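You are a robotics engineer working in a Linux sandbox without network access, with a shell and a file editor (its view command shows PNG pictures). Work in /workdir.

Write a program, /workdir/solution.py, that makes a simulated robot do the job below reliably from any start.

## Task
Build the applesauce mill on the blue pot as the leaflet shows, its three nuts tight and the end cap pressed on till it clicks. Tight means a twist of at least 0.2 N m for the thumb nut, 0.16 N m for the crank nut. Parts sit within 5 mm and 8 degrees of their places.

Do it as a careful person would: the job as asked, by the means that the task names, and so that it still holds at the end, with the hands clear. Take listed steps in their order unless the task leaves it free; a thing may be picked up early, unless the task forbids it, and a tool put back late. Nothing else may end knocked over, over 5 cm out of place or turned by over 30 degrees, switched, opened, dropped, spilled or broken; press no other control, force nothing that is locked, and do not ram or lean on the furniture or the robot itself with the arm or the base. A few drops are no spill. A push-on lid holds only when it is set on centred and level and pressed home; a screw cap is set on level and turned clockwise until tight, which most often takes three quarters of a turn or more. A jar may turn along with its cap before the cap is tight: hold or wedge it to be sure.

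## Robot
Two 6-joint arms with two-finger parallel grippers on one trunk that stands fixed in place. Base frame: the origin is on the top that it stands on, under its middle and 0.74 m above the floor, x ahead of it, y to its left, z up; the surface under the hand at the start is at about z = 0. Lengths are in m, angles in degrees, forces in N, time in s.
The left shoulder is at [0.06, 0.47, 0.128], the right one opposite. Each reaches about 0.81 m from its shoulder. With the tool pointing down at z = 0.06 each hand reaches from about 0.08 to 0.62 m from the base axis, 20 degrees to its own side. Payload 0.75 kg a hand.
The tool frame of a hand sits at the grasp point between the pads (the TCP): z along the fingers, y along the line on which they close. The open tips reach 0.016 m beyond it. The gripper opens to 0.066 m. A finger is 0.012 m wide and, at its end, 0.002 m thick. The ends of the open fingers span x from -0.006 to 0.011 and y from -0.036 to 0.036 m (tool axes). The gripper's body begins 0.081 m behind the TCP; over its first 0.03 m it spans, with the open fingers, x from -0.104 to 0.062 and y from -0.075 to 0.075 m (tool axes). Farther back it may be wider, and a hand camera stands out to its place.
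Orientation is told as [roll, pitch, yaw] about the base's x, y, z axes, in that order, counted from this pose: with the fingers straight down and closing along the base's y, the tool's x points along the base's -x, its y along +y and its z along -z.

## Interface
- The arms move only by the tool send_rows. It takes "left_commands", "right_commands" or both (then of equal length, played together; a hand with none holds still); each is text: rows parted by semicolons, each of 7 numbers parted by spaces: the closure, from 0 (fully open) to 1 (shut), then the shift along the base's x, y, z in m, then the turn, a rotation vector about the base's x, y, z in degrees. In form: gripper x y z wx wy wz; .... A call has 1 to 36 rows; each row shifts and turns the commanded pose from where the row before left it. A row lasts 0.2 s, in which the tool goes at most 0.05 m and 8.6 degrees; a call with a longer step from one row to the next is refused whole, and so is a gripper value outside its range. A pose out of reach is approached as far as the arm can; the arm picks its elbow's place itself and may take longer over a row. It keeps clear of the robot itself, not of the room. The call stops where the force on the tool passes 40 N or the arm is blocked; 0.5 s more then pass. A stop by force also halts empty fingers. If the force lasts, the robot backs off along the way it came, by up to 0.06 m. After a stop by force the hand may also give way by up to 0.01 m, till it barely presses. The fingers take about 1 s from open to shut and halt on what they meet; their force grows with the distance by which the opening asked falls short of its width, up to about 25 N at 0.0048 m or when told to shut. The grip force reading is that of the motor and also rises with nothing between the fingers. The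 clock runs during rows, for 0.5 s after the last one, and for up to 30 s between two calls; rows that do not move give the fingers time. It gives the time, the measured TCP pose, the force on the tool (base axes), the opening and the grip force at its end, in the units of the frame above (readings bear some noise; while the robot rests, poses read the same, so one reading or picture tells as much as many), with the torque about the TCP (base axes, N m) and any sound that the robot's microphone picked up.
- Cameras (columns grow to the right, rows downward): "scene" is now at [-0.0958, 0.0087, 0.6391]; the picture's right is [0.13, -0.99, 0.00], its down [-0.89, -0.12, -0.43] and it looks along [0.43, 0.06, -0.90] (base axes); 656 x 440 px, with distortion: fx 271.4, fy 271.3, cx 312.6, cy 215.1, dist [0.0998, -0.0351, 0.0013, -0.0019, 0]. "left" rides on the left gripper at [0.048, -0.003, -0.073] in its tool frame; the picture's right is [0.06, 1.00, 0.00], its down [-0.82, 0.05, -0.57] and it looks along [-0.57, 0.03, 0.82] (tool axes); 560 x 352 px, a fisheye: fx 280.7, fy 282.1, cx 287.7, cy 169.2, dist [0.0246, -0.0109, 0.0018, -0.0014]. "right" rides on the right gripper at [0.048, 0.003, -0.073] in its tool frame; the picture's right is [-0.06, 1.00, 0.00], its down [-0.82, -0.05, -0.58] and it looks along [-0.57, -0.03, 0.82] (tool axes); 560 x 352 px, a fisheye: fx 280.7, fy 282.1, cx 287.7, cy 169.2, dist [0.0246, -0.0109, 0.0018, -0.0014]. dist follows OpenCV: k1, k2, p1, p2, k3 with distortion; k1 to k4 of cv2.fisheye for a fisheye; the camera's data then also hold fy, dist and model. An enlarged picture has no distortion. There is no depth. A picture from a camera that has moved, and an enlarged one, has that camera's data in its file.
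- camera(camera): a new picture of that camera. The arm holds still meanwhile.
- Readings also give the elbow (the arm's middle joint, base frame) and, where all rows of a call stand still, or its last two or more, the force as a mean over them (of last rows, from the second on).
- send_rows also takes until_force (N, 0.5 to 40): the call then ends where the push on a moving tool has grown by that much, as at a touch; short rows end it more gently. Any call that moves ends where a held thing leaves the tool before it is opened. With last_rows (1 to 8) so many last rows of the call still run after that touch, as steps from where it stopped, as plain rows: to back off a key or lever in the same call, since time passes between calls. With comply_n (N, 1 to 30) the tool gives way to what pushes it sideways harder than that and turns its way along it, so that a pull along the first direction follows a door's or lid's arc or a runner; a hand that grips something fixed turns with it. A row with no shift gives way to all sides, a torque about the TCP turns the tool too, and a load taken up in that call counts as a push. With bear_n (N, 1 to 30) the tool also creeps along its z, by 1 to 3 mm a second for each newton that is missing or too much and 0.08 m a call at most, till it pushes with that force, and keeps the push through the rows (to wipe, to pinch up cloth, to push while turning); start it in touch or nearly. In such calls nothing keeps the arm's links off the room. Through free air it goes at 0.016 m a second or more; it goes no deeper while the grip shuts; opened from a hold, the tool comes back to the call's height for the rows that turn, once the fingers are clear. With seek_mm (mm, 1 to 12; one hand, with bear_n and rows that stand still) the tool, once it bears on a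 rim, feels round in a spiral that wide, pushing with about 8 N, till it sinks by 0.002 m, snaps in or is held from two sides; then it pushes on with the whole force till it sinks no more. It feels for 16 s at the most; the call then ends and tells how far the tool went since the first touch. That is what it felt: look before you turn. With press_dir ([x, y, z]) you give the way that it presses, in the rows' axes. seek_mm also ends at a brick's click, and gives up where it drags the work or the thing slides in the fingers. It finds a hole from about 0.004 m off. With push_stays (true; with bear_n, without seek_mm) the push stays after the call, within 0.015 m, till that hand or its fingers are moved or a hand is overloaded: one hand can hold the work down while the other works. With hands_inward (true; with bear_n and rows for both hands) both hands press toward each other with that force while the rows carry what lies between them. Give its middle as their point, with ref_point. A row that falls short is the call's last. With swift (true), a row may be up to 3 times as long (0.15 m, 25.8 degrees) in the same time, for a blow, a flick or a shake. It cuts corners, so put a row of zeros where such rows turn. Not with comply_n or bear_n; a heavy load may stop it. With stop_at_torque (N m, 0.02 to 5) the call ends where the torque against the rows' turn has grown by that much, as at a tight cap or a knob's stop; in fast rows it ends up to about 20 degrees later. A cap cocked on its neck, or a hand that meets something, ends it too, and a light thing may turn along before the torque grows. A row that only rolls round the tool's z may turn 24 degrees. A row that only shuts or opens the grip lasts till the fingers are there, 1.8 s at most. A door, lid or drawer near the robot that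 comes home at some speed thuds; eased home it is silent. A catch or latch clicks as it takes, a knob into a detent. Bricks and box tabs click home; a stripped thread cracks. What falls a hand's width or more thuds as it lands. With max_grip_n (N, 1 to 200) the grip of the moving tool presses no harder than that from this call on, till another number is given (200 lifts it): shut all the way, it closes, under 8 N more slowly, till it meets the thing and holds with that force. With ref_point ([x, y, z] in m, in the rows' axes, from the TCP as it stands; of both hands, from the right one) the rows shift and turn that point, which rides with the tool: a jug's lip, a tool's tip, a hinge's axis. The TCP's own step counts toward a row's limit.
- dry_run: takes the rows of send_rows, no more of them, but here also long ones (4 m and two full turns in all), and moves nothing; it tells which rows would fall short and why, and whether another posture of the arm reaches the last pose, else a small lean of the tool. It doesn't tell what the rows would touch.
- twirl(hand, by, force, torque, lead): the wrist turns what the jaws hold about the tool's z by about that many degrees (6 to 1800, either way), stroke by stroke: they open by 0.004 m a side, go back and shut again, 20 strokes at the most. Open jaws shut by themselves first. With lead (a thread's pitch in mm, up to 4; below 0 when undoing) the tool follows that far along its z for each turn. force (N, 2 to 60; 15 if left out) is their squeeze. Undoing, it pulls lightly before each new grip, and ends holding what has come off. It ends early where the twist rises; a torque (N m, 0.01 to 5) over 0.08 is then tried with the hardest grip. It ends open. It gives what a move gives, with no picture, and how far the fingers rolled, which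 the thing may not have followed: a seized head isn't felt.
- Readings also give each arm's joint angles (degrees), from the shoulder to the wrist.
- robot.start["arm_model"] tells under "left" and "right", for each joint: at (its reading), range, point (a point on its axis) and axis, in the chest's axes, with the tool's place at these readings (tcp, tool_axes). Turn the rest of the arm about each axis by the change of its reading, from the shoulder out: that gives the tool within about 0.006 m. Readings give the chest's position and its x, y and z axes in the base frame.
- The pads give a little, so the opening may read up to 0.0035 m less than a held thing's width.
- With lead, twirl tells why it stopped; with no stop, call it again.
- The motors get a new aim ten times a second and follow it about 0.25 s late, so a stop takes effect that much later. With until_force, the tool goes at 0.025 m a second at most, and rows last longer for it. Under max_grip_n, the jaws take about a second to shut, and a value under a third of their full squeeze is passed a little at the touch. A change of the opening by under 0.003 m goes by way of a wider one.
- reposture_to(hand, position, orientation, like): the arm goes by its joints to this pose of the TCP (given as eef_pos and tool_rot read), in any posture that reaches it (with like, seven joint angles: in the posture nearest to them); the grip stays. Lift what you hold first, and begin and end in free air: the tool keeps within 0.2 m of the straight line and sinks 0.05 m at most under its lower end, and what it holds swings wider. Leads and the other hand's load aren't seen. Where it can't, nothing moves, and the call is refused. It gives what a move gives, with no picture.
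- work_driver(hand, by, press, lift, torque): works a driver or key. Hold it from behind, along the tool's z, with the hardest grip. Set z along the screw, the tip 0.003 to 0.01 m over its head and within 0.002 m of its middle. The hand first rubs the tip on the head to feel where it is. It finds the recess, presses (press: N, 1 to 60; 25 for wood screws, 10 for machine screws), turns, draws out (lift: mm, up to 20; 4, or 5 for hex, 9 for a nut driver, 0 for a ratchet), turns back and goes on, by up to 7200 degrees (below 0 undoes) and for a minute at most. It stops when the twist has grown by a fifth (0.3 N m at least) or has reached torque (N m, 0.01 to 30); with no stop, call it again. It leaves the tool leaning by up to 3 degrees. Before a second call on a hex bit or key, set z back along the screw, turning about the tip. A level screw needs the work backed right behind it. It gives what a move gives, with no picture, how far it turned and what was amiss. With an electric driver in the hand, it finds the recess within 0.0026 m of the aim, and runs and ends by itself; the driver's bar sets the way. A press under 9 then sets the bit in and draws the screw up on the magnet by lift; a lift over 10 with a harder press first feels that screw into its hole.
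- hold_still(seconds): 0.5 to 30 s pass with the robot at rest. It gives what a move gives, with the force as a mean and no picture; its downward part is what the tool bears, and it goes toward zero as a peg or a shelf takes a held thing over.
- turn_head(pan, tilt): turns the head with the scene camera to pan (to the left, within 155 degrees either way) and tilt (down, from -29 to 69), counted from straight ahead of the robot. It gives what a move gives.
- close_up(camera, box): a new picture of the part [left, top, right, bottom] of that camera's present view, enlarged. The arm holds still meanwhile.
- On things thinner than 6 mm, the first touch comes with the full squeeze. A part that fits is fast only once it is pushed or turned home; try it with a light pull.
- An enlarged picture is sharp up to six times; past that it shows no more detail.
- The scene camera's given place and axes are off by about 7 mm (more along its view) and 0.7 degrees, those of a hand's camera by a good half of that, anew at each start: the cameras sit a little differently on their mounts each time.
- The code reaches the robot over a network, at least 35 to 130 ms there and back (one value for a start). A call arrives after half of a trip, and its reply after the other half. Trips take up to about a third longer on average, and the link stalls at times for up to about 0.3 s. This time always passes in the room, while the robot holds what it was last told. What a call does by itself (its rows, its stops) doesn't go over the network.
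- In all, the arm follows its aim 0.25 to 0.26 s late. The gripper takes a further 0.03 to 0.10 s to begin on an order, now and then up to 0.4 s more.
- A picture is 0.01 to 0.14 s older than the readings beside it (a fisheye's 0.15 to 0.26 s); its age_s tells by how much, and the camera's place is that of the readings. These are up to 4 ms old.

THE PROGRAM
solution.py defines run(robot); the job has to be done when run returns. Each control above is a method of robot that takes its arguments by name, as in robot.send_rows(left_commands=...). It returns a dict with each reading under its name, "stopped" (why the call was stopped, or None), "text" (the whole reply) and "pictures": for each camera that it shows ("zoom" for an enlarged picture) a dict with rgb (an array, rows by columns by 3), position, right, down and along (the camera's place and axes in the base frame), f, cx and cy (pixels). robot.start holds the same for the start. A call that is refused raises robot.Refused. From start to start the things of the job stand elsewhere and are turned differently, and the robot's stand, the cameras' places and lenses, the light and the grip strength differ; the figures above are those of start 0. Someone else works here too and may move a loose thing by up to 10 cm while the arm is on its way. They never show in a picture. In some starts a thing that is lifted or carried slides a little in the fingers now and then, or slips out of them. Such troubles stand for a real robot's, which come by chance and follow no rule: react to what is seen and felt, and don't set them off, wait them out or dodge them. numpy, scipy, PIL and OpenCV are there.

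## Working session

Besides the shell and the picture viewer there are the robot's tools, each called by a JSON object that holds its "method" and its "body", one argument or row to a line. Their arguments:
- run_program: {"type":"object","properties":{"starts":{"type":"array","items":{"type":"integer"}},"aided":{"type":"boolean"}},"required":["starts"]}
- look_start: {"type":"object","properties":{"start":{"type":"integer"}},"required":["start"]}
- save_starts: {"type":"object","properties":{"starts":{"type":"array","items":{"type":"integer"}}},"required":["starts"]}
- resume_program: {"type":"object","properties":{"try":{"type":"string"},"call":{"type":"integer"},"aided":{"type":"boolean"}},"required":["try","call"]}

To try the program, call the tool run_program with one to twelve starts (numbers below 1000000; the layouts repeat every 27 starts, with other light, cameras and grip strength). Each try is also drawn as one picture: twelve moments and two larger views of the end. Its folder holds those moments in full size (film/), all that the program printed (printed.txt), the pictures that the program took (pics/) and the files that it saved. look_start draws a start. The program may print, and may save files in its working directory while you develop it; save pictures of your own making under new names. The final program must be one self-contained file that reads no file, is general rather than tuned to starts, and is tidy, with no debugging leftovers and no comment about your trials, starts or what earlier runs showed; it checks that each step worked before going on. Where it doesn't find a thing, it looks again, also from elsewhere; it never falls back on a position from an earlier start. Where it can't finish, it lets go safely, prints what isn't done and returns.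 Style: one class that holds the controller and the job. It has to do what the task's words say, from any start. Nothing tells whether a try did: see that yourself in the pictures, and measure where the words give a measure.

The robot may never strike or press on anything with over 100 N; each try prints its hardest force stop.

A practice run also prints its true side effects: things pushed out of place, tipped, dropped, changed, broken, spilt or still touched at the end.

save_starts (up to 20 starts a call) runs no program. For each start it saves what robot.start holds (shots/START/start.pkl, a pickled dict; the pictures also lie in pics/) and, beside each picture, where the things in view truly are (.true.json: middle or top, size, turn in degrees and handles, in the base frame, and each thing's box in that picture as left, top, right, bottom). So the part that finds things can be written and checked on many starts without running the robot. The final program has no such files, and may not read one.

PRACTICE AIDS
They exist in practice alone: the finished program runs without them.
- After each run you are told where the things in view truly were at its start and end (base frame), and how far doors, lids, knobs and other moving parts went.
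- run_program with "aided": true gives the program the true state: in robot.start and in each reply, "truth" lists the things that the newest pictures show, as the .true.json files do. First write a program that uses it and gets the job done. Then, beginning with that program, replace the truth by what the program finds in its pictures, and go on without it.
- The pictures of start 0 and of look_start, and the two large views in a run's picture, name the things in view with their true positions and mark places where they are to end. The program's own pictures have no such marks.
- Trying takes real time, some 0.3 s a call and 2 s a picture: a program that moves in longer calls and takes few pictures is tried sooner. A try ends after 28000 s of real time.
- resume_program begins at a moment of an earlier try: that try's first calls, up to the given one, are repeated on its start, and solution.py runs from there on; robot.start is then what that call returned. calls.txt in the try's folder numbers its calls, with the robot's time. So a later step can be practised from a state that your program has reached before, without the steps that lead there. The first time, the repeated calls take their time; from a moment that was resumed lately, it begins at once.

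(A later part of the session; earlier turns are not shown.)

```bash
cd /workdir && cat src/00_head.py src/10_filter.py
```

```text
"""Builds the applesauce mill on the blue pot, step by step as its leaflet shows.

Every part has a small solid model. The models' outlines are fitted to the edges in the pictures, and one Kalman filter
joins these fits into the poses of the parts, of the cameras and of the hands, whose joint errors it learns on the way.
Models are given in mm, everything else in m; angles are in degrees unless a name says otherwise.
"""
import itertools
from collections import namedtuple

import cv2
import numpy as np
from numpy.linalg import inv, norm
from scipy.spatial import ConvexHull, KDTree
from scipy.spatial.transform import Rotation

MM = 0.001

# base: the part that it goes on; seat: its place there; entry: the height over the seat where it may first touch;
# period: the turn after which it looks the same, 0 if round; pads: the heights to grip it at; width: its width there.
Part = namedtuple('Part', 'base seat entry period pads width')
Mishap = RuntimeError


def pose(turn=(0, 0, 0), at=(0, 0, 0)):
    """A rigid transform from a rotation vector and a position."""
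    result = np.eye(4)
    result[:3, :3] = cv2.Rodrigues(np.radians(np.asarray(turn, float)))[0]
    result[:3, 3] = at
    return result


def shift(x=0.0, y=0.0, z=0.0):
    return pose(at=(x, y, z))


def spin(angle):
    return pose((0, 0, angle))


def twist(x):
    """The transform for a small step of three lengths and three angles in radians."""
    return pose(np.degrees(x[3:]), x[:3])


def untwist(T):
    return np.r_[T[:3, 3], Rotation.from_matrix(T[:3, :3]).as_rotvec()]


def step_between(a, b):
    """The shift and the turn, both in the base's axes, that lead from pose a to pose b."""
    return np.r_[b[:3, 3] - a[:3, 3], Rotation.from_matrix(b[:3, :3] @ a[:3, :3].T).as_rotvec(degrees=True)]


def stepped(T, step):
    result = pose(step[3:]) @ T
    result[:3, 3] = T[:3, 3] + step[:3]
    return result


def adjoint(T):
    R = T[:3, :3]
    return np.block([[R, np.cross(np.eye(3), T[:3, 3]) @ R], [np.zeros((3, 3)), R]])


def moved(T, points):
    return np.asarray(points) @ T[:3, :3].T + T[:3, 3]


def unit(v):
    return v / (norm(v, axis=-1, keepdims=True) + 1e-12)


def bearing(v):
    return np.degrees(np.arctan2(v[1], v[0]))


def lean(T):
    return np.degrees(np.arccos(np.clip(T[2, 2], -1, 1)))


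def wrapped(angle, period=360):
    return (angle + period / 2) % period - period / 2


def spread(mm, degrees):
    """The covariance of a pose from its standard deviations, each one number or three."""
    return np.diag(np.r_[np.ones(3) * mm * MM, np.radians(np.ones(3) * degrees)] ** 2)


def lathe(*profile, x=0):
    """A turned solid from its (radius, height) corners, listed anticlockwise."""
    return 'lathe', np.array(profile, float) * MM, np.array([x * MM, 0, 0])


def wire(points):
    """Edges without a body."""
    return 'wire', np.array(points, float) * MM, None


def hull(points):
    """A convex body without edges."""
    points = np.array(points, float) * MM
    return 'hull', points, np.unique(ConvexHull(points).equations.round(7), axis=0)


def block(x0, x1, y, z0, z1):
    return hull(list(itertools.product((x0, x1), (-y, y), (z0, z1))))


def ring(radius, z, x=0):
    a = np.linspace(0, 2 * np.pi, 33)
    return wire(np.c_[x + radius * np.cos(a), radius * np.sin(a), z + 0 * a])


def bore(radius, depth, x=0):
    """The edges of a hole through a plate."""
    upper = ring(radius, depth, x)
    return [upper, ('wire', upper[1], (x * MM, radius * MM, depth * MM))]


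def oblong(x0, x1, y, z):
    return wire([(x0, -y, z), (x1, -y, z), (x1, y, z), (x0, y, z), (x0, -y, z)])


def box(x0, x1, y, z0, z1):
    posts = [wire([(x, side, z0), (x, side, z1)]) for x in (x0, x1) for side in (-y, y)]
    return [block(x0, x1, y, z0, z1), oblong(x0, x1, y, z0), oblong(x0, x1, y, z1), *posts]


def pot_handle(s):
    legs = [wire([(s * 78, y, 64), (s * 93, y, 64)]) for y in (-26.9, -19.1, 19.1, 26.9)]
    bow = [wire([(s * x, -16, 64), (s * x, 16, 64)]) for x in (96.2, 104)]
    return [*legs, *bow, block(s * 78, s * 104, 26, 60, 64)]


def bowl_lug(s):
    stud = lathe((0, 80), (2.8, 80), (2.8, 100), (2.2, 101), (0, 101), x=s * 90)
    edge = wire([(s * 78, -16, 80), (s * 104, -16, 80), (s * 104, 16, 80), (s * 78, 16, 80)])
    return [block(s * 77, s * 104, 16, 76.5, 80), block(s * 77, s * 81, 16, 79, 80.6), edge, stud]


def paddle_blade(s):
    a = np.radians(np.r_[0, np.linspace(0, 90, 13), 90])
    r = np.r_[14.3, [45.2] * 13, 14.3]
    edge = np.c_[s * r * np.cos(a), s * r * np.sin(a), 2.9 + 16.8 * a / a[-1]]
    slices = [np.vstack([edge[i:i + 4], edge[[i, i + 3]] * (0.3, 0.3, 1)]) for i in (1, 4, 7, 10)]
    return [wire(edge), *[hull(np.vstack([p - (0, 0, 0.8), p - (0, 0, 2.5)])) for p in slices]]


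def board():
    return [wire([(0, 210, 2), (153, 210, 265), (153, -210, 265), (0, -210, 2), (0, 210, 2)]),
            hull([(x, y, z) for x, z in ((1, 0), (154, 265), (193, 0)) for y in (-209, 209)])]


def arm_base():
    """The foot of an arm. Parts may lie partly under its plate, which therefore only screens the view."""
    plate = hull([(112 * np.cos(a), 112 * np.sin(a), z) for a in np.radians(np.arange(22.5, 360, 45)) for z in (0, 8.5)])
    return [lathe((0, 0), (92, 0), (92, 5), (76, 6), (72, 75), (48, 76), (48, 150), (0, 150)), ('screen', *plate[1:])]


def finger(s, opening):
    def placed(points):
        return [(x, s * (opening / MM / 2 + y), z) for x, y, z in points]

    edge = [(16.6, 20, -25), (8.6, 1.6, 16), (8.6, -0.1, 16), (-1.4, -0.1, 16), (-20, 5.1, -35)]
    tip = edge + [(-1.4, 1.6, 16), (-17, 20, -25), (18.5, 5.1, -35)]
    root = [(x, y, z) for x in (-21, 20) for y, z in ((5, -35), (21, -25), (33, -38), (33, -81), (8, -81))]
    return [wire(placed(edge)), hull(placed(tip)), hull(placed(root))]


class MillBuilder:
    """The controller and the job."""

    SHAPES = {
        'pot': [lathe((0, 0), (74, 0), (77, 3.2), (77, 79.7), (73.5, 79.7), (0, 5)),
                *pot_handle(1), *pot_handle(-1)],
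        'collar': [lathe((53.7, 0), (71, 0), (71, 6.3), (82.1, 6.3), (82.1, 17.8), (53.7, 17.8))],
        'bowl': [lathe((41.1, 0), (53.4, 0), (53.4, 18), (60, 18), (60, 20.2), (54.8, 20.2), (78, 77), (79.3, 77),
                       (79.3, 80), (75, 80), (49.3, 13), (49.3, 4), (41.1, 4)), *bowl_lug(1), *bowl_lug(-1)],
        'sieve': [lathe((0, 0), (47.5, 0), (47.5, 2.4), (9.9, 2.4), (9.9, 21.7), (6.1, 21.7), (4.4, 19.6), (4.4, 4),
                        (0, 4))],
        'holder': box(-28, 28, 28, 0, 20),
        'finished mill': [lathe((0, 0), (100, 0), (100, 175), (0, 200))],
        'left base': arm_base(),
        'right base': arm_base(),
        'mast': [lathe((0, 0), (55, 0), (55, 45), (42, 45), (42, 95), (0, 95)),
                 hull([(x - 0.25 * z, y, 95 + z) for x in (-18, 18) for y in (-18, 18) for z in (0, 480)])],
        'leaflet': board(),
        'other leaflet': board(),
        'spindle': [lathe((0, 0), (2.5, 0), (4, 1.5), (4, 15), (0, 15)), *box(-5.5, 5.5, 5.5, 15, 35.8),
                    lathe((0, 36), (5, 36), (5, 89.3), (0, 89.3)), *box(-3.4, 3.4, 3.4, 89.3, 96.3),
                    lathe((0, 97.3), (2.8, 97.3), (2.8, 107.8), (1.9, 109), (0, 109))],
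        'paddle': [lathe((0, 0), (14.3, 0), (14.3, 39.9), (0, 39.9)), oblong(-6, 6, 6, 40.01), *paddle_blade(1),
                   *paddle_blade(-1)],
        'spring': [lathe((6.9, 1), (8.55, 1), (8.55, 21.8), (6.9, 21.8))],
        'washer': [lathe((5.7, 0), (13, 0), (13, 6.5), (12.5, 7), (6.4, 7), (5.7, 6))],
        'bar': [*box(-104, 104, 16, 0, 10), *bore(3.6, 10, 90), *bore(3.6, 10, -90), *bore(8.3, 10)],
        'first thumb nut': [lathe((3.3, 0), (12.4, 0), (12.15, 14), (3.3, 14))],
        'second thumb nut': [lathe((3.3, 0), (12.4, 0), (12.15, 14), (3.3, 14))],
        'bush': [lathe((5.3, 0), (7.9, 0), (7.9, 9.5), (13, 9.5), (13, 17.5), (12.6, 18), (6.1, 18), (5.3, 17.2))],
        'crank': [lathe((0, 0), (11, 0), (11, 9.1), (0, 9.1)), oblong(-3.7, 3.7, 3.7, 9.11), block(8, 53, 7.7, 0, 9.2),
                  *[wire([(8, y, z), (52, y, z)]) for y in (-7.7, 7.7) for z in (0, 9.1)],
                  lathe((0, 0), (11, 0), (11, 8.8), (4, 8.8), (4, 47.9), (2, 50), (0, 50), x=60)],
        'crank nut': [lathe((3.2, 0), (13.2, 0), (13.1, 15), (3.2, 15))],
        'grip': [lathe((4.6, 0), (11.3, 0), (11.3, 8.8), (13.5, 19.8), (13.5, 28), (11, 31), (5.4, 31), (4.6, 30.3))],
        'cap': [lathe((0, 0), (9, 0), (9, 12.9), (6, 15.1), (4, 15.8), (0, 16)), ring(9.05, 8.6)],
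    }
    # The leaflet's steps, in their order.
    PARTS = {
        'collar': Part('pot', (0, 0, 73.5), 6, 0, (12,), 28.6),
        'bowl': Part('collar', (0, 0, 0), 18, 180, (55,), 3),
        'sieve': Part('bowl', (0, 0, 4), 10, 0, (11,), 19.8),
        'spindle': Part('sieve', (0, 0, 6), 16, 90, (72, 84), 10),
        'paddle': Part('spindle', (0, 0, -2), 111, 180, (30,), 28.6),
        'spring': Part('spindle', (0, 0, 38), 71, 0, (13,), 18),
        'washer': Part('spindle', (0, 0, 61), 48, 0, (5,), 26),
        'bar': Part('bowl', (0, 0, 80), 39, 180, (5.5,), 32),
        'first thumb nut': Part('bowl', (90, 0, 90), 11, 0, (7,), 24.5),
        'second thumb nut': Part('bowl', (-90, 0, 90), 11, 0, (7,), 24.5),
        'bush': Part('spindle', (0, 0, 70.5), 39, 0, (13,), 26),
        'crank': Part('spindle', (0, 0, 89), 20, 360, (5.5,), 15.6),
        'crank nut': Part('spindle', (0, 0, 98.6), 11, 0, (8,), 26.2),
        'grip': Part('crank', (60, 0, 9), 41, 0, (23,), 27),
        'cap': Part('crank', (60, 0, 41), 9, 0, (7,), 18),
    }
    TORQUES = {'first thumb nut': 0.2, 'second thumb nut': 0.2, 'crank nut': 0.16}
    # A nut starts so many mm, and as many turns, above its seat.
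    THREAD = 6
    # What is looked for, the plainest things first.
    SOUGHT = ('leaflet', 'other leaflet', 'bowl', 'pot', 'collar', 'sieve', 'bar', 'paddle', 'holder', 'first thumb nut',
              'second thumb nut', 'washer', 'bush', 'crank nut', 'grip', 'cap', 'crank', 'spring')
    # Log lightness against the picture, log red over green and log blue over green; then how much each may vary.
    COLOURS = {
        ('paddle', 'first thumb nut', 'second thumb nut', 'cap'): ((-0.3, 0.85, -0.08), (0.6, 0.25, 0.15)),
        ('washer',): ((-0.5, 0.24, -0.9), (0.7, 0.15, 0.25)),
        ('collar', 'bar', 'crank nut'): ((-0.65, -0.06, 0.08), (0.45, 0.12, 0.15)),
        ('bush', 'leaflet', 'other leaflet'): ((0.55, 0, 0), (0.35, 0.12, 0.15)),
        ('grip', 'holder'): ((0, 0.22, -0.28), (0.5, 0.18, 0.24)),
        ('pot', 'bowl', 'sieve', 'spindle', 'spring', 'crank'): ((0, 0.05, -0.05), (0.5, 0.15, 0.2)),
    }
    # The gripper's rail, its camera, its motor and the housing on its far side.
    GRIPPER = [block(-24, 22, 76, -112, -81), block(42, 64, 11, -92, -72), block(-28, 28, 28, -225, -112),
               block(-106, -24, 24, -145, -90)]
    HANDS = ('left', 'right')
    UPPER_ARM, FOREARM, WRIST = 0.30594, 0.3, 0.1997
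    JOINT_RANGE = np.array([(-165, 165), (-45, 76), (14, 160), (-150, 150), (15, 123), (-168, 168)])
    WIDEST = 0.066
    DOWN = pose((0, 180, 0))
    PAD = np.array([0.002, 0, 0.012])
    TILTS = (0, 15, 30, 45, 60, -15, -30, -40)
    TABLE = np.array([(-0.03, -0.58), (0.74, 0.62)])
    MAP, CELL, MAP_CORNER = (330, 500), 0.004, np.array([-0.4, -1.0])

    def __init__(self, robot):
        start = robot.start
        self.robot, self.random = robot, np.random.default_rng(0)
        self.parent, self.local, self.slot, self.errors, self.cov = {}, {}, {}, {}, np.zeros((0, 0))
        self.lens = {word + ' camera': picture for word, picture in start['pictures'].items()}
        self.shoulder = {h: np.add(start['chest position'], start['arm_model'][h]['point'][1]) for h in self.HANDS}
        self.read = {h: self.reading(start, h) for h in self.HANDS}
        self.aim = {h: self.posture(h, self.read[h]) for h in self.HANDS}
        self.droop = {h: np.zeros(6) for h in self.HANDS}
        self.closure = {h: 0.0 for h in self.HANDS}
        self.opening = {h: start[h + '_opening'] for h in self.HANDS}
        self.joints = {h: start[h + '_joint angles'] for h in self.HANDS}
        self.given_mount = {h: inv(self.read[h]) @ self.given_pose(start['pictures'][h]) for h in self.HANDS}
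        self.skins = {name: self.skin(shape, 0.003) for name, shape in self.SHAPES.items()}
        self.body = self.skin(self.GRIPPER, 0.012)
        self.finger = self.skin(finger(1, 0), 0.006)
        self.unknown = np.zeros(self.MAP, np.float32)
        self.origin, self.misses, self.setbacks = {}, [], 0
        self.thread, self.clicked = dict.fromkeys(self.TORQUES, self.THREAD), False
        self.add_frame('mast', None, np.eye(4), spread(0, 0))
        for hand in self.HANDS:
            self.add_frame(hand + ' base', None, shift(*self.shoulder[hand][:2]), spread(0, 0))
            self.errors[hand + ' arm'] = np.zeros(9)
            self.add_frame(hand + ' arm', None, self.read[hand], np.diag(np.radians([1.5] * 6 + [0.5] * 3) ** 2))
            self.add_frame(hand, hand + ' arm', np.eye(4), spread(0.8, 0.2))
            self.add_frame(hand + ' camera', hand, self.given_mount[hand], spread(5, 0.4))

    # ---- Kinematics. A posture is six angles: swivel, shoulder, elbow, forearm roll, wrist bend and tool roll. ----

    def links(self, hand, posture):
        """The frames at the shoulder, the elbow, the wrist and the tool."""
        swivel, shoulder, elbow, roll, bend, tool_roll = posture
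        frames = [pose((0, 0, swivel), self.shoulder[hand]) @ pose((0, shoulder, 0))]
        frames.append(frames[0] @ pose((0, elbow, 0), (0, 0, self.UPPER_ARM)))
        frames.append(frames[1] @ pose((0, 0, roll), (0, 0, self.FOREARM)) @ pose((0, bend, 0)))
        frames.append(frames[2] @ pose((0, 0, tool_roll), (0, 0, self.WRIST)))
        return frames

    def posture(self, hand, tool):
        """The elbow-up posture for a tool pose; out of reach, its elbow is straight."""
        a, b = self.UPPER_ARM, self.FOREARM
        wrist = tool[:3, 3] - self.WRIST * tool[:3, 2] - self.shoulder[hand]
        elbow = np.arccos(np.clip((wrist @ wrist - a * a - b * b) / (2 * a * b), -1, 1))
        shoulder = np.arccos(wrist[2] / norm(wrist)) - np.arctan2(b * np.sin(elbow), a + b * np.cos(elbow))
        shoulder, elbow = np.degrees([shoulder, elbow])
        rest = inv(spin(bearing(wrist)) @ pose((0, shoulder + elbow, 0))) @ tool
        return np.array([bearing(wrist), shoulder, elbow, bearing(rest[:2, 2]), lean(rest), bearing(rest[2, :2] * (-1, 1))])

    def joint_room(self, posture):
        """How far each joint is from the nearer end of its range."""
        return np.minimum(posture - self.JOINT_RANGE[:, 0], self.JOINT_RANGE[:, 1] - posture)

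    def true_tool(self, hand, read, errors):
        """The tool's pose for a read one, given six joint offsets and three sags in radians."""
        posture = self.posture(hand, read)
        sag = np.sin(np.radians(np.cumsum(posture[[1, 2, 4]]))) * errors[6:]
        return self.links(hand, posture + np.degrees(errors[:6] + [0, sag[0], sag[1], 0, sag[2], 0]))[3]

    def as_read(self, hand, tool):
        """What the robot would read with the hand truly at this pose."""
        goal, read = tool @ inv(self.local[hand]), tool
        for _ in range(4):
            read = self.links(hand, self.posture(hand, read))[3]
            read = read @ inv(self.true_tool(hand, read, self.errors[hand + ' arm'])) @ goal
        return read

    # ---- The filter: a tree of frames, each with an uncertain pose in its parent. None is the base frame. ----

    def add_frame(self, name, parent, local, covariance):
        """Adds a frame, or forgets all that was known of it."""
        if name not in self.slot:
            self.slot[name] = slice(len(self.cov), len(self.cov) + len(covariance))
            self.cov = np.pad(self.cov, (0, len(covariance)))
        slot = self.slot[name]
        self.parent[name], self.local[name] = parent, local
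        self.cov[slot, :] = self.cov[:, slot] = 0
        self.cov[slot, slot] = covariance

    def chain(self, name):
        return [name] + self.chain(self.parent[name]) if name else []

    def where(self, name, within=None):
        result = np.eye(4)
        for frame in self.chain(name):
            result = self.local[frame] @ result
        return inv(self.where(within)) @ result if within else result

    def sensitivity(self, name, within):
        """How a frame's pose within another one changes with the state, in its own axes."""
        result, here = np.zeros((6, len(self.cov))), inv(self.where(name))
        for sign, start in ((1, name), (-1, within)):
            for frame in self.chain(start):
                effect = sign * adjoint(here @ self.where(frame))
                if frame in self.errors:
                    hand, back = frame.split()[0], inv(self.local[frame])
                    nudged = [self.true_tool(hand, self.read[hand], self.errors[frame] + e) for e in 1e-5 * np.eye(9)]
                    effect = effect @ np.array([untwist(back @ T) / 1e-5 for T in nudged]).T
                result[:, self.slot[frame]] += effect
        return result

    def doubt(self, name, within):
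        J = self.sensitivity(name, within)
        return J @ self.cov @ J.T + spread(0.02, 0.02)

    def learn(self, name, within, information, pull):
        """Takes in a measurement of one frame within another, given in information form."""
        J = self.sensitivity(name, within)
        gain = self.cov @ J.T @ inv(np.eye(6) + information @ J @ self.cov @ J.T)
        change = gain @ pull
        self.cov = self.cov - gain @ information @ J @ self.cov
        self.cov = (self.cov + self.cov.T) / 2
        for frame in self.local:
            if frame in self.errors:
                hand = frame.split()[0]
                self.errors[frame] = self.errors[frame] + change[self.slot[frame]]
                self.local[frame] = self.true_tool(hand, self.read[hand], self.errors[frame])
            else:
                self.local[frame] = self.local[frame] @ twist(change[self.slot[frame]])

    def assume(self, name, within, expected, covariance):
        information = inv(covariance)
        self.learn(name, within, information, information @ untwist(inv(self.where(name, within)) @ expected))

    def loosen(self, name, covariance, pivot=np.eye(4)):
        """Allows for an unknown motion about a pivot, which is given in the frame itself."""
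        self.cov[self.slot[name], self.slot[name]] += adjoint(pivot) @ covariance @ adjoint(pivot).T

    def attach(self, name, parent):
        """From now on the frame moves with another parent."""
        change = np.eye(len(self.cov))
        change[self.slot[name]] = self.sensitivity(name, parent)
        self.local[name], self.parent[name] = self.where(name, parent), parent
        self.cov = change @ self.cov @ change.T

    def track(self, hand, read):
        """Follows a new reading. The hand's small error beyond the joint model fades as the arm moves on."""
        step = step_between(self.read[hand], read)
        kept = np.exp(-(norm(step[:3]) + 0.003 * norm(step[3:]) + 0.002) / 0.2)
        slot = self.slot[hand]
        self.cov[slot, :] *= kept
        self.cov[:, slot] *= kept
        self.cov[slot, slot] += (1 - kept ** 2) * spread(0.8, 0.2)
        self.local[hand] = twist(kept * untwist(self.local[hand]))
        self.read[hand] = read
        self.local[hand + ' arm'] = self.true_tool(hand, read, self.errors[hand + ' arm'])
```

```bash
cd /workdir && cat lg.sh lo.sh sm.py; cat dev.py; ./lg.sh 033_start193 85 135 250
```

```text
#!/bin/sh
# lg.sh RUN from to [width]
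awk -v a=$2 -v b=$3 '$1>=a && $1<=b' /workdir/runs/$1*/log.txt | grep -v 'None \["[a-z]* joints allow' | sed 's/  */ /g;s/\[ /[/g;s/\. / /g;s/first thumb nut/tn1/g;s/second thumb nut/tn2/g' | cut -c1-${4:-230}
#!/bin/sh
# lo.sh RUN from to: compact log
/workdir/lg.sh $1 $2 $3 400 | sed -E 's/lead \[[^]]*\] F \[[^],]*, [^],]*, ([^]]*)\]/F\1/; s/ n[0-9]+//g; s/^([0-9]+) [0-9]+ /\1 /; s/PIC [0-9]+ //; s/ q0\./ ./g' | grep -vE "TRUE" | cut -c1-${4:-150}
import sys,glob,re
for d in sorted(glob.glob('/workdir/runs/%s*'%sys.argv[1])):
    out=[];last=None;cnt=0
    for l in open(d+'/log.txt'):
        w=l.split(None,3)
        if not l[0].isdigit() or len(w)<4: continue
        k,r=w[2],w[3].strip().replace('first thumb nut','tn1').replace('second thumb nut','tn2')
        if k=='LINE':
            n,h=r.rsplit(' ',1)
            if last==n: cnt+=1
            else: last,cnt,first=n,1,w[0]
            if cnt>1+(n in('washer','bush')):
                t='%s %s x%d@%s'%(first,n,cnt,h)
                if out and out[-1].startswith(first+' '+n+' x'): out[-1]=t
                else: out.append(t)
        elif k=='SURVEY' and (not r.startswith('[]') or w[0]!='35'): out.append(w[0]+' SURVEY '+r.split('[array')[0].split('[None')[0])
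        elif k in('MISHAP','MOVED','STIR') or k=='REVIEW' and '[]' not in r: out.append(w[0]+' '+k[:3]+' '+r.replace('RuntimeError','')[:90])
        elif k=='TEXT': out.append(w[0]+' '+re.sub(r'send_rows None|hand out of reach, approached as far as the arm can','',r)[:110])
    print(d.split('/')[-1],'; '.join(out))
import sys,pickle,time,os; sys.path.insert(0,'/workdir')
from mill import *
np.set_printoptions(precision=2,suppress=True,linewidth=200)
NAMES={'enamel pot':'pot','pot collar':'collar','mill bowl':'bowl','sieve disc':'sieve','spindle':'spindle','spindle holder':'holder','sweep paddle':'paddle','spring':'spring','thrust washer':'washer','bridge bar':'bar','bearing bush':'bush','crank':'crank','wooden grip':'grip','thumb nut':'first thumb nut','crank nut':'crank nut','end cap':'cap'}
def truth_poses(truth):
    out={}
    for t in truth:
        n=NAMES.get(t['name'])
        if not n: continue
        if n in out: n='second thumb nut'
        T=shift(*t['centre'][:2],t['foot_top_z'][0])@spin(t['yaw'])
        out[n]=T@shift(-.0301) if n=='crank' else T
    return out
def overlay(m,pic,founds,label=''):
    im=cv2.cvtColor(np.clip(pic['rgb']*min(3,235/np.percentile(pic['rgb'],99)),0,255).astype(np.uint8),cv2.COLOR_RGB2BGR)
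    for i,(n,f) in enumerate(founds):
        if f is None: continue
        for p,s in zip(f['pixels'],f['support']):
            cv2.circle(im,(int(round(p[0]*8)),int(round(p[1]*8))),6,(0,255,0) if s>.4 else (255,0,255),-1,cv2.LINE_AA,3)
        t='%s q%.2f s%.1f'%(n,f['quality'],f['surprise'])
        cv2.putText(im,t,(4,34+16*i),0,.5,(0,0,0),3); cv2.putText(im,t,(4,34+16*i),0,.5,(0,255,255),1)
    cv2.putText(im,label,(4,16),0,.5,(0,0,0),3); cv2.putText(im,label,(4,16),0,.5,(255,255,255),1)
    return im

class Counted:
    def __init__(self,robot,owner,n=0): self._r=robot; self._o=owner; self.n=n; self.start=robot.start; self.Refused=robot.Refused; self.truth={}; self.seen={}; self.t=0; self.wall={}
    def __getattr__(self,k):
        f=getattr(self._r,k)
        def g(**kw):
            t=time.time(); r=f(**kw); self.n+=1; self.wall[k]=self.wall.get(k,0)+time.time()-t
            if r.get('truth'): self.truth=r['truth']
            for t in self.truth:
                o=self.seen.get((t['name'],0,0,0)); n=NAMES.get(t['name'])
                if o and n and norm(np.subtract(o['centre'],t['centre']))>.006 and max(t['foot_top_z'][0],o['foot_top_z'][0])<.002 and self._o.parent.get(n) not in('left','right'): self._o.log('MOVED',n,o['centre'],t['centre'],t['tilt'])
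                self.seen[t['name'],*np.round(t['centre'],2)*('thumb' in t['name'])]=t
            self.t=r.get('time_s',self.t)
            if k not in('camera','close_up','dry_run'):
                extra=[l for l in r['text'].split('\n') if l and not l.startswith(('left_','right_','time_s','chest','head pan','truth','left joints allow','right joints allow','stops so far'))]
                extra=[l for l in extra if not l.startswith(('Done','All '))or len(l)>40]
                if r['stopped'] or extra: self._o.log('   TEXT',k,r['stopped'],extra)
            return r
        return g
class Dev(MillBuilder):
    def __init__(self,robot,state=None):
        self.f=open('log.txt','w',buffering=1); self.pic=None; os.makedirs('ov',exist_ok=True); os.makedirs('st',exist_ok=True); self.t0=time.time(); self.watching=None; self.ctx={}
        if state:
            st=pickle.load(open('/workdir/runs/'+state,'rb'))
            class R: start=pickle.load(open('/workdir/shots/0/start.pkl','rb'))
            super().__init__(R); self.robot=Counted(robot,self,st.pop('n')); self.__dict__.update(st)
        else: super().__init__(Counted(robot,self))
    def log(self,*a): print('%d %.0f'%(self.robot.n,self.robot.t),*a,file=self.f)
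    def state(self,but=()): return dict({k:v for k,v in self.__dict__.items() if k not in ('f','pic','fs','robot','skins','body','finger','t0','random',*but)},n=self.robot.n)
    def save(self,tag,**ctx):
        self.ctx=ctx; pickle.dump(self.state(),open('st/%s.pkl'%tag.replace(' ','_'),'wb')); self.log('SAVE',tag,'wall %.0f'%(time.time()-self.t0))
    def flush(self):
        if self.pic is not None:
            cv2.imwrite('ov/%04d.jpg'%self.pic['n'],overlay(self,self.pic,self.fs,'%d %s'%(self.pic['n'],self.pic['camera'])))
            self.log(' PIC',self.pic['n'],self.pic['camera'][:5],'; '.join('%s q%.2f s%.1f n%d'%(n,f['quality'],f['surprise'],len(f['pixels'])) for n,f in self.fs if f))
        self.pic=None
    def take(self,camera,points=None):
        self.flush(); self.pic=super().take(camera,points); self.fs=[]
        if self.pic:
            self.pic['n']=self.robot.n
            pickle.dump(dict(self.state(('lens','unknown')),pic={k:(cv2.imencode('.jpg',v,[1,97])[1] if k=='rgb' else v) for k,v in self.pic.items() if k!='smooth'}),open('st/p%04d.pkl'%self.robot.n,'wb'))
        return self.pic
    def fit(self,*a,**k):
        f=super().fit(*a,**k); self.tried=getattr(self,'tried',[])[-3:]+[f]; return f
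    def learn(self,name,within,information,pull):
        self.used=next((f for f in getattr(self,'tried',[]) if f and f['information'] is information),None); super().learn(name,within,information,pull)
    def measure(self,pic,name,**k):
        self.tried=[]; self.used=None; r=super().measure(pic,name,**k); f=self.used or (self.tried or [None])[0]
        self.fs.append((name+('' if r else '!')+('*' if self.used and f is not self.tried[0] else ''),f)); self.tried=[]; self.used=None; return r
    def look(self,*a,**k):
        r=super().look(*a,**k); self.flush(); self.off(); return r
    def off(self,*a):
        if self.watching: self.log('    off',self.offset(self.watching),*a)
    def follow(self,hand,tools,*a,**k):
        pre=(self.aim[hand].copy(),self.posture(hand,self.read[hand]),[self.posture(hand,self.as_read(hand,t)) for t in tools],self.droop[hand].copy())
        r=super().follow(hand,tools,*a,**k)
        pickle.dump((self.robot.n,hand,*pre,self.aim[hand].copy(),self.posture(hand,self.read[hand]),(a or [k.get('free',True)])[0],self.held(hand),r[hand+'_ft_force'],r[hand+'_ft_torque']),open('moves.pkl','ab'))
        if tools: self.log('  mv',hand[0],len(tools),'err',(step_between(tools[-1],self.where(hand))[:3]*1e3).round(1),'lead',self.lead(hand).round(1),'F',r[hand+'_ft_force'],'op',r[hand+'_opening'],*(['off',self.offset(self.watching).round(1)] if self.watching else []))
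        return r
    def show_truth(self,names):
        for t in self.robot.truth:
            n=NAMES.get(t['name'])
            if n in names or (n and 'thumb' in n and 'second thumb nut' in names): self.log('TRUE',n,t['centre'],'yaw',t['yaw'],'tilt',t['tilt'],t['foot_top_z'],'| est',(self.where(n)[:3,3]*1e3).round(1),'yaw %.1f tilt %.1f'%(bearing(self.where(n)[:,0]),lean(self.where(n))))
    def pick(self,hand,name,grasp):
        self.log('PICK',name,hand,'tilt %.0f'%(180-lean(grasp))); super().pick(hand,name,grasp)
        self.log('HELD',name,step_between(inv(grasp),self.where(name,hand))*[1e3,1e3,1e3,1,1,1],self.opening[hand])
    def insert(self,hand,name,*a):
        if self.watching!=name: self.save('held '+name,hand=hand,name=name)
        self.watching=name; return super().insert(hand,name,*a)
    def roll(self,hand,angle,pace):
        t=super().roll(hand,angle,pace); self.log('  roll %.0f to %.0f T %.2f'%(angle,self.aim[hand][5],t),'lead',self.lead(hand).round(1),self.opening[hand]); return t
    def tighten(self,name):
        self.save('tighten '+name); super().tighten(name); self.log('DONE tight',name); self.show_truth(self.mill())
    def revolve(self,name,heading):
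        self.save('revolve '+name); self.log('REVOLVE',name,round(self.heading(name)),round(heading)); super().revolve(name,heading)
    def line_up(self,*a):
        self.log('LINE',a[1],round(a[2],1)); return super().line_up(*a)
    def add_part(self,name):
        self.save('before '+name); super().add_part(name)
    def inspect(self,name,*a,**k):
        try: super().inspect(name,*a,**k)
        finally: self.watching=None
        self.show_truth(self.mill())
    def review(self):
        b={n:self.where(n) for n in self.things()}; t=time.time(); super().review(); self.flush()
        self.log('REVIEW','%.0fs'%(time.time()-t),[(n,((self.where(n)-T)[:2,3]*1e3).round()) for n,T in b.items() if norm((self.where(n)-T)[:2,3])>.004])
    def stir(self,*a):
        r=super().stir(*a); self.log('STIR',r); return r
    def survey(self):
        super().survey(); self.check_survey()
    def report(self,problem):
        import traceback; self.flush(); self.watching=None; self.log('MISHAP',repr(problem)); self.save('mishap %d'%self.robot.n); traceback.print_exc(file=self.f)
        self.mishaps=getattr(self,'mishaps',0)+1
        if self.mishaps>9: raise SystemExit
    def press_cap(self):
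        self.save('press'); super().press_cap(); self.log('DONE click'); self.show_truth(self.mill())
    def refind(self,picture,name,frame,*a,**k):
        b=self.local[frame]; t=time.time(); super().refind(picture,name,frame,*a,**k)
        if time.time()-t>.7 or b is not self.local[frame]: self.log('REFIND',name,(untwist(inv(b)@self.local[frame])*[1e3,1e3,1e3,57,57,57])[[0,1,5]].round(),'%.1fs'%(time.time()-t))
    def claim(self,camera,name,guess):
        self.tried=[]; r=super().claim(camera,name,guess); f=max(filter(None,self.tried[-2 if name=='crank' else -1:]),key=lambda f:f['quality'],default=None)
        self.log('CLAIM',name,guess[:2,3],r,f and 'q%.2f c%.2f'%(f['quality'],self.miscolour(self.pic,name,f['pose'])))
        self.fs.append((name+('' if r else '!'),f)); self.flush(); return r
    def check_survey(self):
        TP=truth_poses(list(self.robot.seen.values())); bad=[]
        for n,T in TP.items():
            if n not in self.local: bad.append(n+' MISSING'); continue
            e=min(norm((self.where(n)-X)[:2,3]) for k,X in TP.items() if k[-9:]==n[-9:]); p=self.PARTS[n].period if n!='pot' else 180
            a=abs(wrapped(bearing(T[:,0])-bearing(self.where(n)[:,0]),p)) if p else 0
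            if e>.02 or a>8: bad.append('%s %.0fmm %.0fdeg'%(n,e*1e3,a))
        self.log('SURVEY',bad,[self.where(n)[:2,3] if n in self.local else None for n in self.SOUGHT[:2]],'wall %.0f'%(time.time()-self.t0))
        r=self.relief()[0]; im=np.dstack([np.clip(r*800+80,0,255)*(r>=0)]*3); im[...,2]+=self.unknown*3000; cv2.imwrite('map.png',im.clip(0,255).astype(np.uint8)[300:70:-1,430:70:-1])
    def aided_start(self):
        import json
        for h in self.HANDS: self.learn_mount(h)
        for h in self.HANDS: self.park(h)
        self.note(self.robot.turn_head(pan=4,tilt=57)); p=self.take('scene camera')
        self.add_frame('scene camera',None,self.given_pose(p),spread((6,6,10),.7))
        TP=truth_poses(self.robot.truth); TP['holder']=TP['spindle']@shift(z=-.005)
        from t_plan import LF
        S=int(os.getcwd().split('start')[-1].split('_')[0])
        for n,T in TP.items(): self.add_frame(n,None,T,spread((4,4,.2),(.3,.3,3 if n not in self.PARTS or self.PARTS[n].period else .1)))
        self.add_frame('leaflet',None,shift(*LF[S%27]),spread((15,15,1),(.5,1,1)))
        for n in ('pot','collar','bowl','bar','leaflet'): self.look('scene camera',n,.03,self.near(n,.15))

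def load(run,tag,cls=MillBuilder,_base={}):
    import glob
    st=pickle.load(open(glob.glob('/workdir/runs/%s*/st/%s.pkl'%(run,tag if isinstance(tag,str) else 'p%04d'%tag))[0],'rb'))
    if not _base:
        class R: start=pickle.load(open('/workdir/shots/0/start.pkl','rb'))
        _base.update(MillBuilder(R).__dict__)
    m=cls.__new__(cls); m.__dict__.update(_base); m.__dict__.update(st)
    if 'pic' in st:
        m.pic['rgb']=cv2.imdecode(m.pic['rgb'],1); m.pic['smooth']=cv2.GaussianBlur(m.pic['rgb'].astype(np.float32),(0,0),.8)
    return m
85 107 mv l 2 err [0.4 -1.9 5.6] lead [-0.2 1.3 0.7 0.5 -0.2 0.7] F [6.4, -0.1, 17.4] op 0.0023 off [-0.5 -3.4 4.3 -0.6 0.3 0.7]
86 108 mv l 2 err [0.4 -2.1 6.6] lead [-0.2 1.4 0.8 0.7 -0.4 0.7] F [4.6, 0.3, 15.1] op 0.0023 off [-0.6 -3.6 4.5 -0.7 0.4 0.7]
87 108 PIC 87 left collar q0.74 s1.4 n52; pot q0.86 s1.2 n21; bowl q0.77 s2.6 n303
87 108 off [0.92 -1.81 4.26 -0.32 0.38 0.69]
88 110 mv l 2 err [-1.1 -1.1 -4.4] lead [0.2 -0.7 -0.6 -0.1 0.5 0.3] F [-4.2, 4.2, -8.6] op 0.0023 off [-0.5 -1.7 7.5 0.2 0.4 0.8]
88 110 LINE bowl 4.3
89 111 mv l 1 err [0.1 -0.8 -3.3] lead [0.2 -0.9 -0.3 0.1 0.2 0.1] F [-1.7, 0.7, -8.5] op 0.0023 off [-0.4 -0.5 11 0.5 0.3 0.3]
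90 112 mv l 1 err [-0.2 0.2 -3.2] lead [0.2 -0.9 -0 0.1 0.2 0 ] F [10.5, -9.3, -2.3] op 0.0023 off [-0 0.3 8 0.1 -0 0.1]
91 113 mv l 1 err [-0.2 0.5 -1 ] lead [0.2 -0.9 -0.4 -0.1 0.1 0.1] F [0.9, -3.0, -7.6] op 0.0023 off [0.2 0.7 8.1 0.2 -0.1 0 ]
92 114 mv l 1 err [-0.2 0.2 0.7] lead [0.2 -0.5 -0.1 -0.1 -0.1 0.1] F [2.7, -4.0, -4.0] op 0.0023 off [-0 0.3 8.4 0 -0.1 -0.1]
93 115 mv l 2 err [-1.5 0.3 -0.7] lead [0.2 1 -0.3 0.2 0.4 -0 ] F [4.0, -5.2, 0.6] op 0.0023 off [-1.2 0.5 3 -0.2 0.2 0.2]
94 116 mv l 2 err [0.1 0.4 3.6] lead [0.1 1.5 -0.1 0.2 0.1 -0.1] F [1.7, -1.6, 2.6] op 0.0023 off [0.6 -0.6 0.8 -0.7 -0.2 0 ]
95 117 mv l 1 err [-1.2 -0.4 3.7] lead [0 1.6 -0.6 0.1 0.4 -0 ] F [-4.5, 4.1, -1.7] op 0.0023 off [-0.9 -0.4 0.8 -0.6 -0.2 0 ]
96 117 PIC 96 left collar q0.80 s1.5 n51; pot q0.87 s0.9 n22; bowl q0.78 s1.7 n306
96 117 off [0.57 0.4 1.23 -0.48 0.01 -0.06]
99 122 mv l 7 err [0.3 -1.6 1.8] lead [0.1 -0.7 -0.4 0.1 0.1 -0.1] F [-1.6, -0.3, -7.2] op 0.0274 off [0.5 -0.1 1.2 -0.6 -0.1 -0.2]
100 122 PIC 100 left collar q0.80 s1.1 n104; pot q0.78 s2.0 n46; bowl q0.80 s1.3 n497
100 122 off [0.19 -0.07 -1.23 0.17 0.19 0.2 ]
101 128 mv l 16 err [-0.7 -2.6 0.9] lead [0.2 -0.2 0.1 0.1 0.2 0.1] F [8.4, 4.1, 5.0] op 0.0274 off [0.2 -0.1 -1.2 0.2 0.2 0.2]
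103 128 PIC 103 scene collar q0.94 s1.4 n216; pot q0.65 s5.9 n177; bowl q0.84 s2.1 n852
103 128 off [0.24 0.01 -1.17 0.36 0.2 0.04]
103 128 TRUE pot [0.294, 0.085, 0.04] yaw -90.0 tilt 0 [0.0, 0.08] | est [295 85.5 0.4] yaw -88.8 tilt 0.5
103 128 TRUE collar [0.294, 0.086, 0.083] yaw -112.0 tilt 0 [0.074, 0.092] | est [294.2 86.2 73.8] yaw -28.1 tilt 0.5
103 128 TRUE bowl [0.294, 0.087, 0.125] yaw -150.0 tilt 0 [0.074, 0.175] | est [294.4 86.4 73.9] yaw 30.4 tilt 0.5
103 128 SAVE before sieve wall 232
103 128 PICK sieve left tilt 0
104 135 mv l 20 err [0.8 -0.7 0.1] lead [0.1 0.6 0.4 -0.1 0.1 0.1] F [1.0, -1.9, 4.8] op 0.0661
105 135 PIC 105 left sieve q0.84 s3.3 n387
106 137 mv l 5 err [1.1 0.6 1 ] lead [-0.2 0.6 0.4 0 -0.1 -0.1] F [0.4, -1.4, 5.4] op 0.0338
107 137 PIC 107 left sieve q0.83 s3.8 n418
108 139 mv l 1 err [1.7 1 -0.8] lead [-0.2 0.4 0.4 0 -0.1 -0.1] F [1.6, -0.5, 5.9] op 0.0338
109 140 mv l 2 err [-0.7 -0.5 4.2] lead [0 0.6 0.4 -0.1 -0.2 0.1] F [-1.9, 4.3, 28.4] op 0.0338
110 141 TEXT send_rows stopped in row 2 (left hand): the force on the tool passed its limit at 47 N (the readings are from after the stop); the commanded pose is now the measured one ['stopped in row 2 (left hand): the force on the tool passed its li
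110 141 MISHAP RuntimeError('the left arm was stopped: stopped in row 2 (left hand): the force on the tool passed its limit at 47 N (the readings are from after the stop); the commanded pose is now the measured one')
110 141 SAVE mishap 110 wall 245
114 146 mv l 2 err [0.8 -1.4 -2.5] lead [0.2 -0.6 -0.2 -0 0.1 0.1] F [-0.4, 1.3, -9.3] op 0.046
115 152 mv l 22 err [-0.6 -1 -1.4] lead [0.2 -0.3 -0.4 -0.1 0.1 -0.1] F [2.1, -0.5, -5.6] op 0.046
119 155 PIC 119 scene 
120 155 PIC 120 scene 
121 155 PIC 121 scene 
122 155 PIC 122 scene 
123 155 PIC 123 scene 
124 155 PIC 124 scene 
124 155 REVIEW 7s []
125 155 PIC 125 scene 
126 155 PIC 126 scene collar q0.92 s1.4 n231; pot q0.79 s1.4 n161; bowl q0.84 s1.7 n919
126 155 SAVE before sieve wall 265
126 155 PICK sieve left tilt 0
127 163 mv l 20 err [-0.1 -0.4 1 ] lead [0.2 0.6 0.4 -0.1 -0.1 0.1] F [0.9, -0.6, 6.0] op 0.0661
128 163 PIC 128 left sieve* q0.86 s2.4 n402
129 165 mv l 4 err [-0.4 0.2 -0.1] lead [0.1 0.6 0.2 0 -0 -0.1] F [0.3, -1.9, 5.5] op 0.0338
130 165 PIC 130 left sieve q0.82 s3.6 n421
131 167 mv l 1 err [-0.2 -0.1 -0.8] lead [-0 0.4 0.4 -0 -0.1 -0.1] F [2.4, -0.1, 5.6] op 0.0338
132 168 mv l 2 err [-0 -0.2 4 ] lead [0.2 0.6 0.4 -0.1 -0.2 0.1] F [-3.6, 3.5, 34.8] op 0.0338
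133 169 TEXT send_rows stopped in row 2 (left hand): the force on the tool passed its limit at 56 N (the readings are from after the stop); the commanded pose is now the measured one ['stopped in row 2 (left hand): the force on the tool passed its li
133 169 MISHAP RuntimeError('the left arm was stopped: stopped in row 2 (left hand): the force on the tool passed its limit at 56 N (the readings are from after the stop); the commanded pose is now the measured one')
133 169 SAVE mishap 133 wall 277
```

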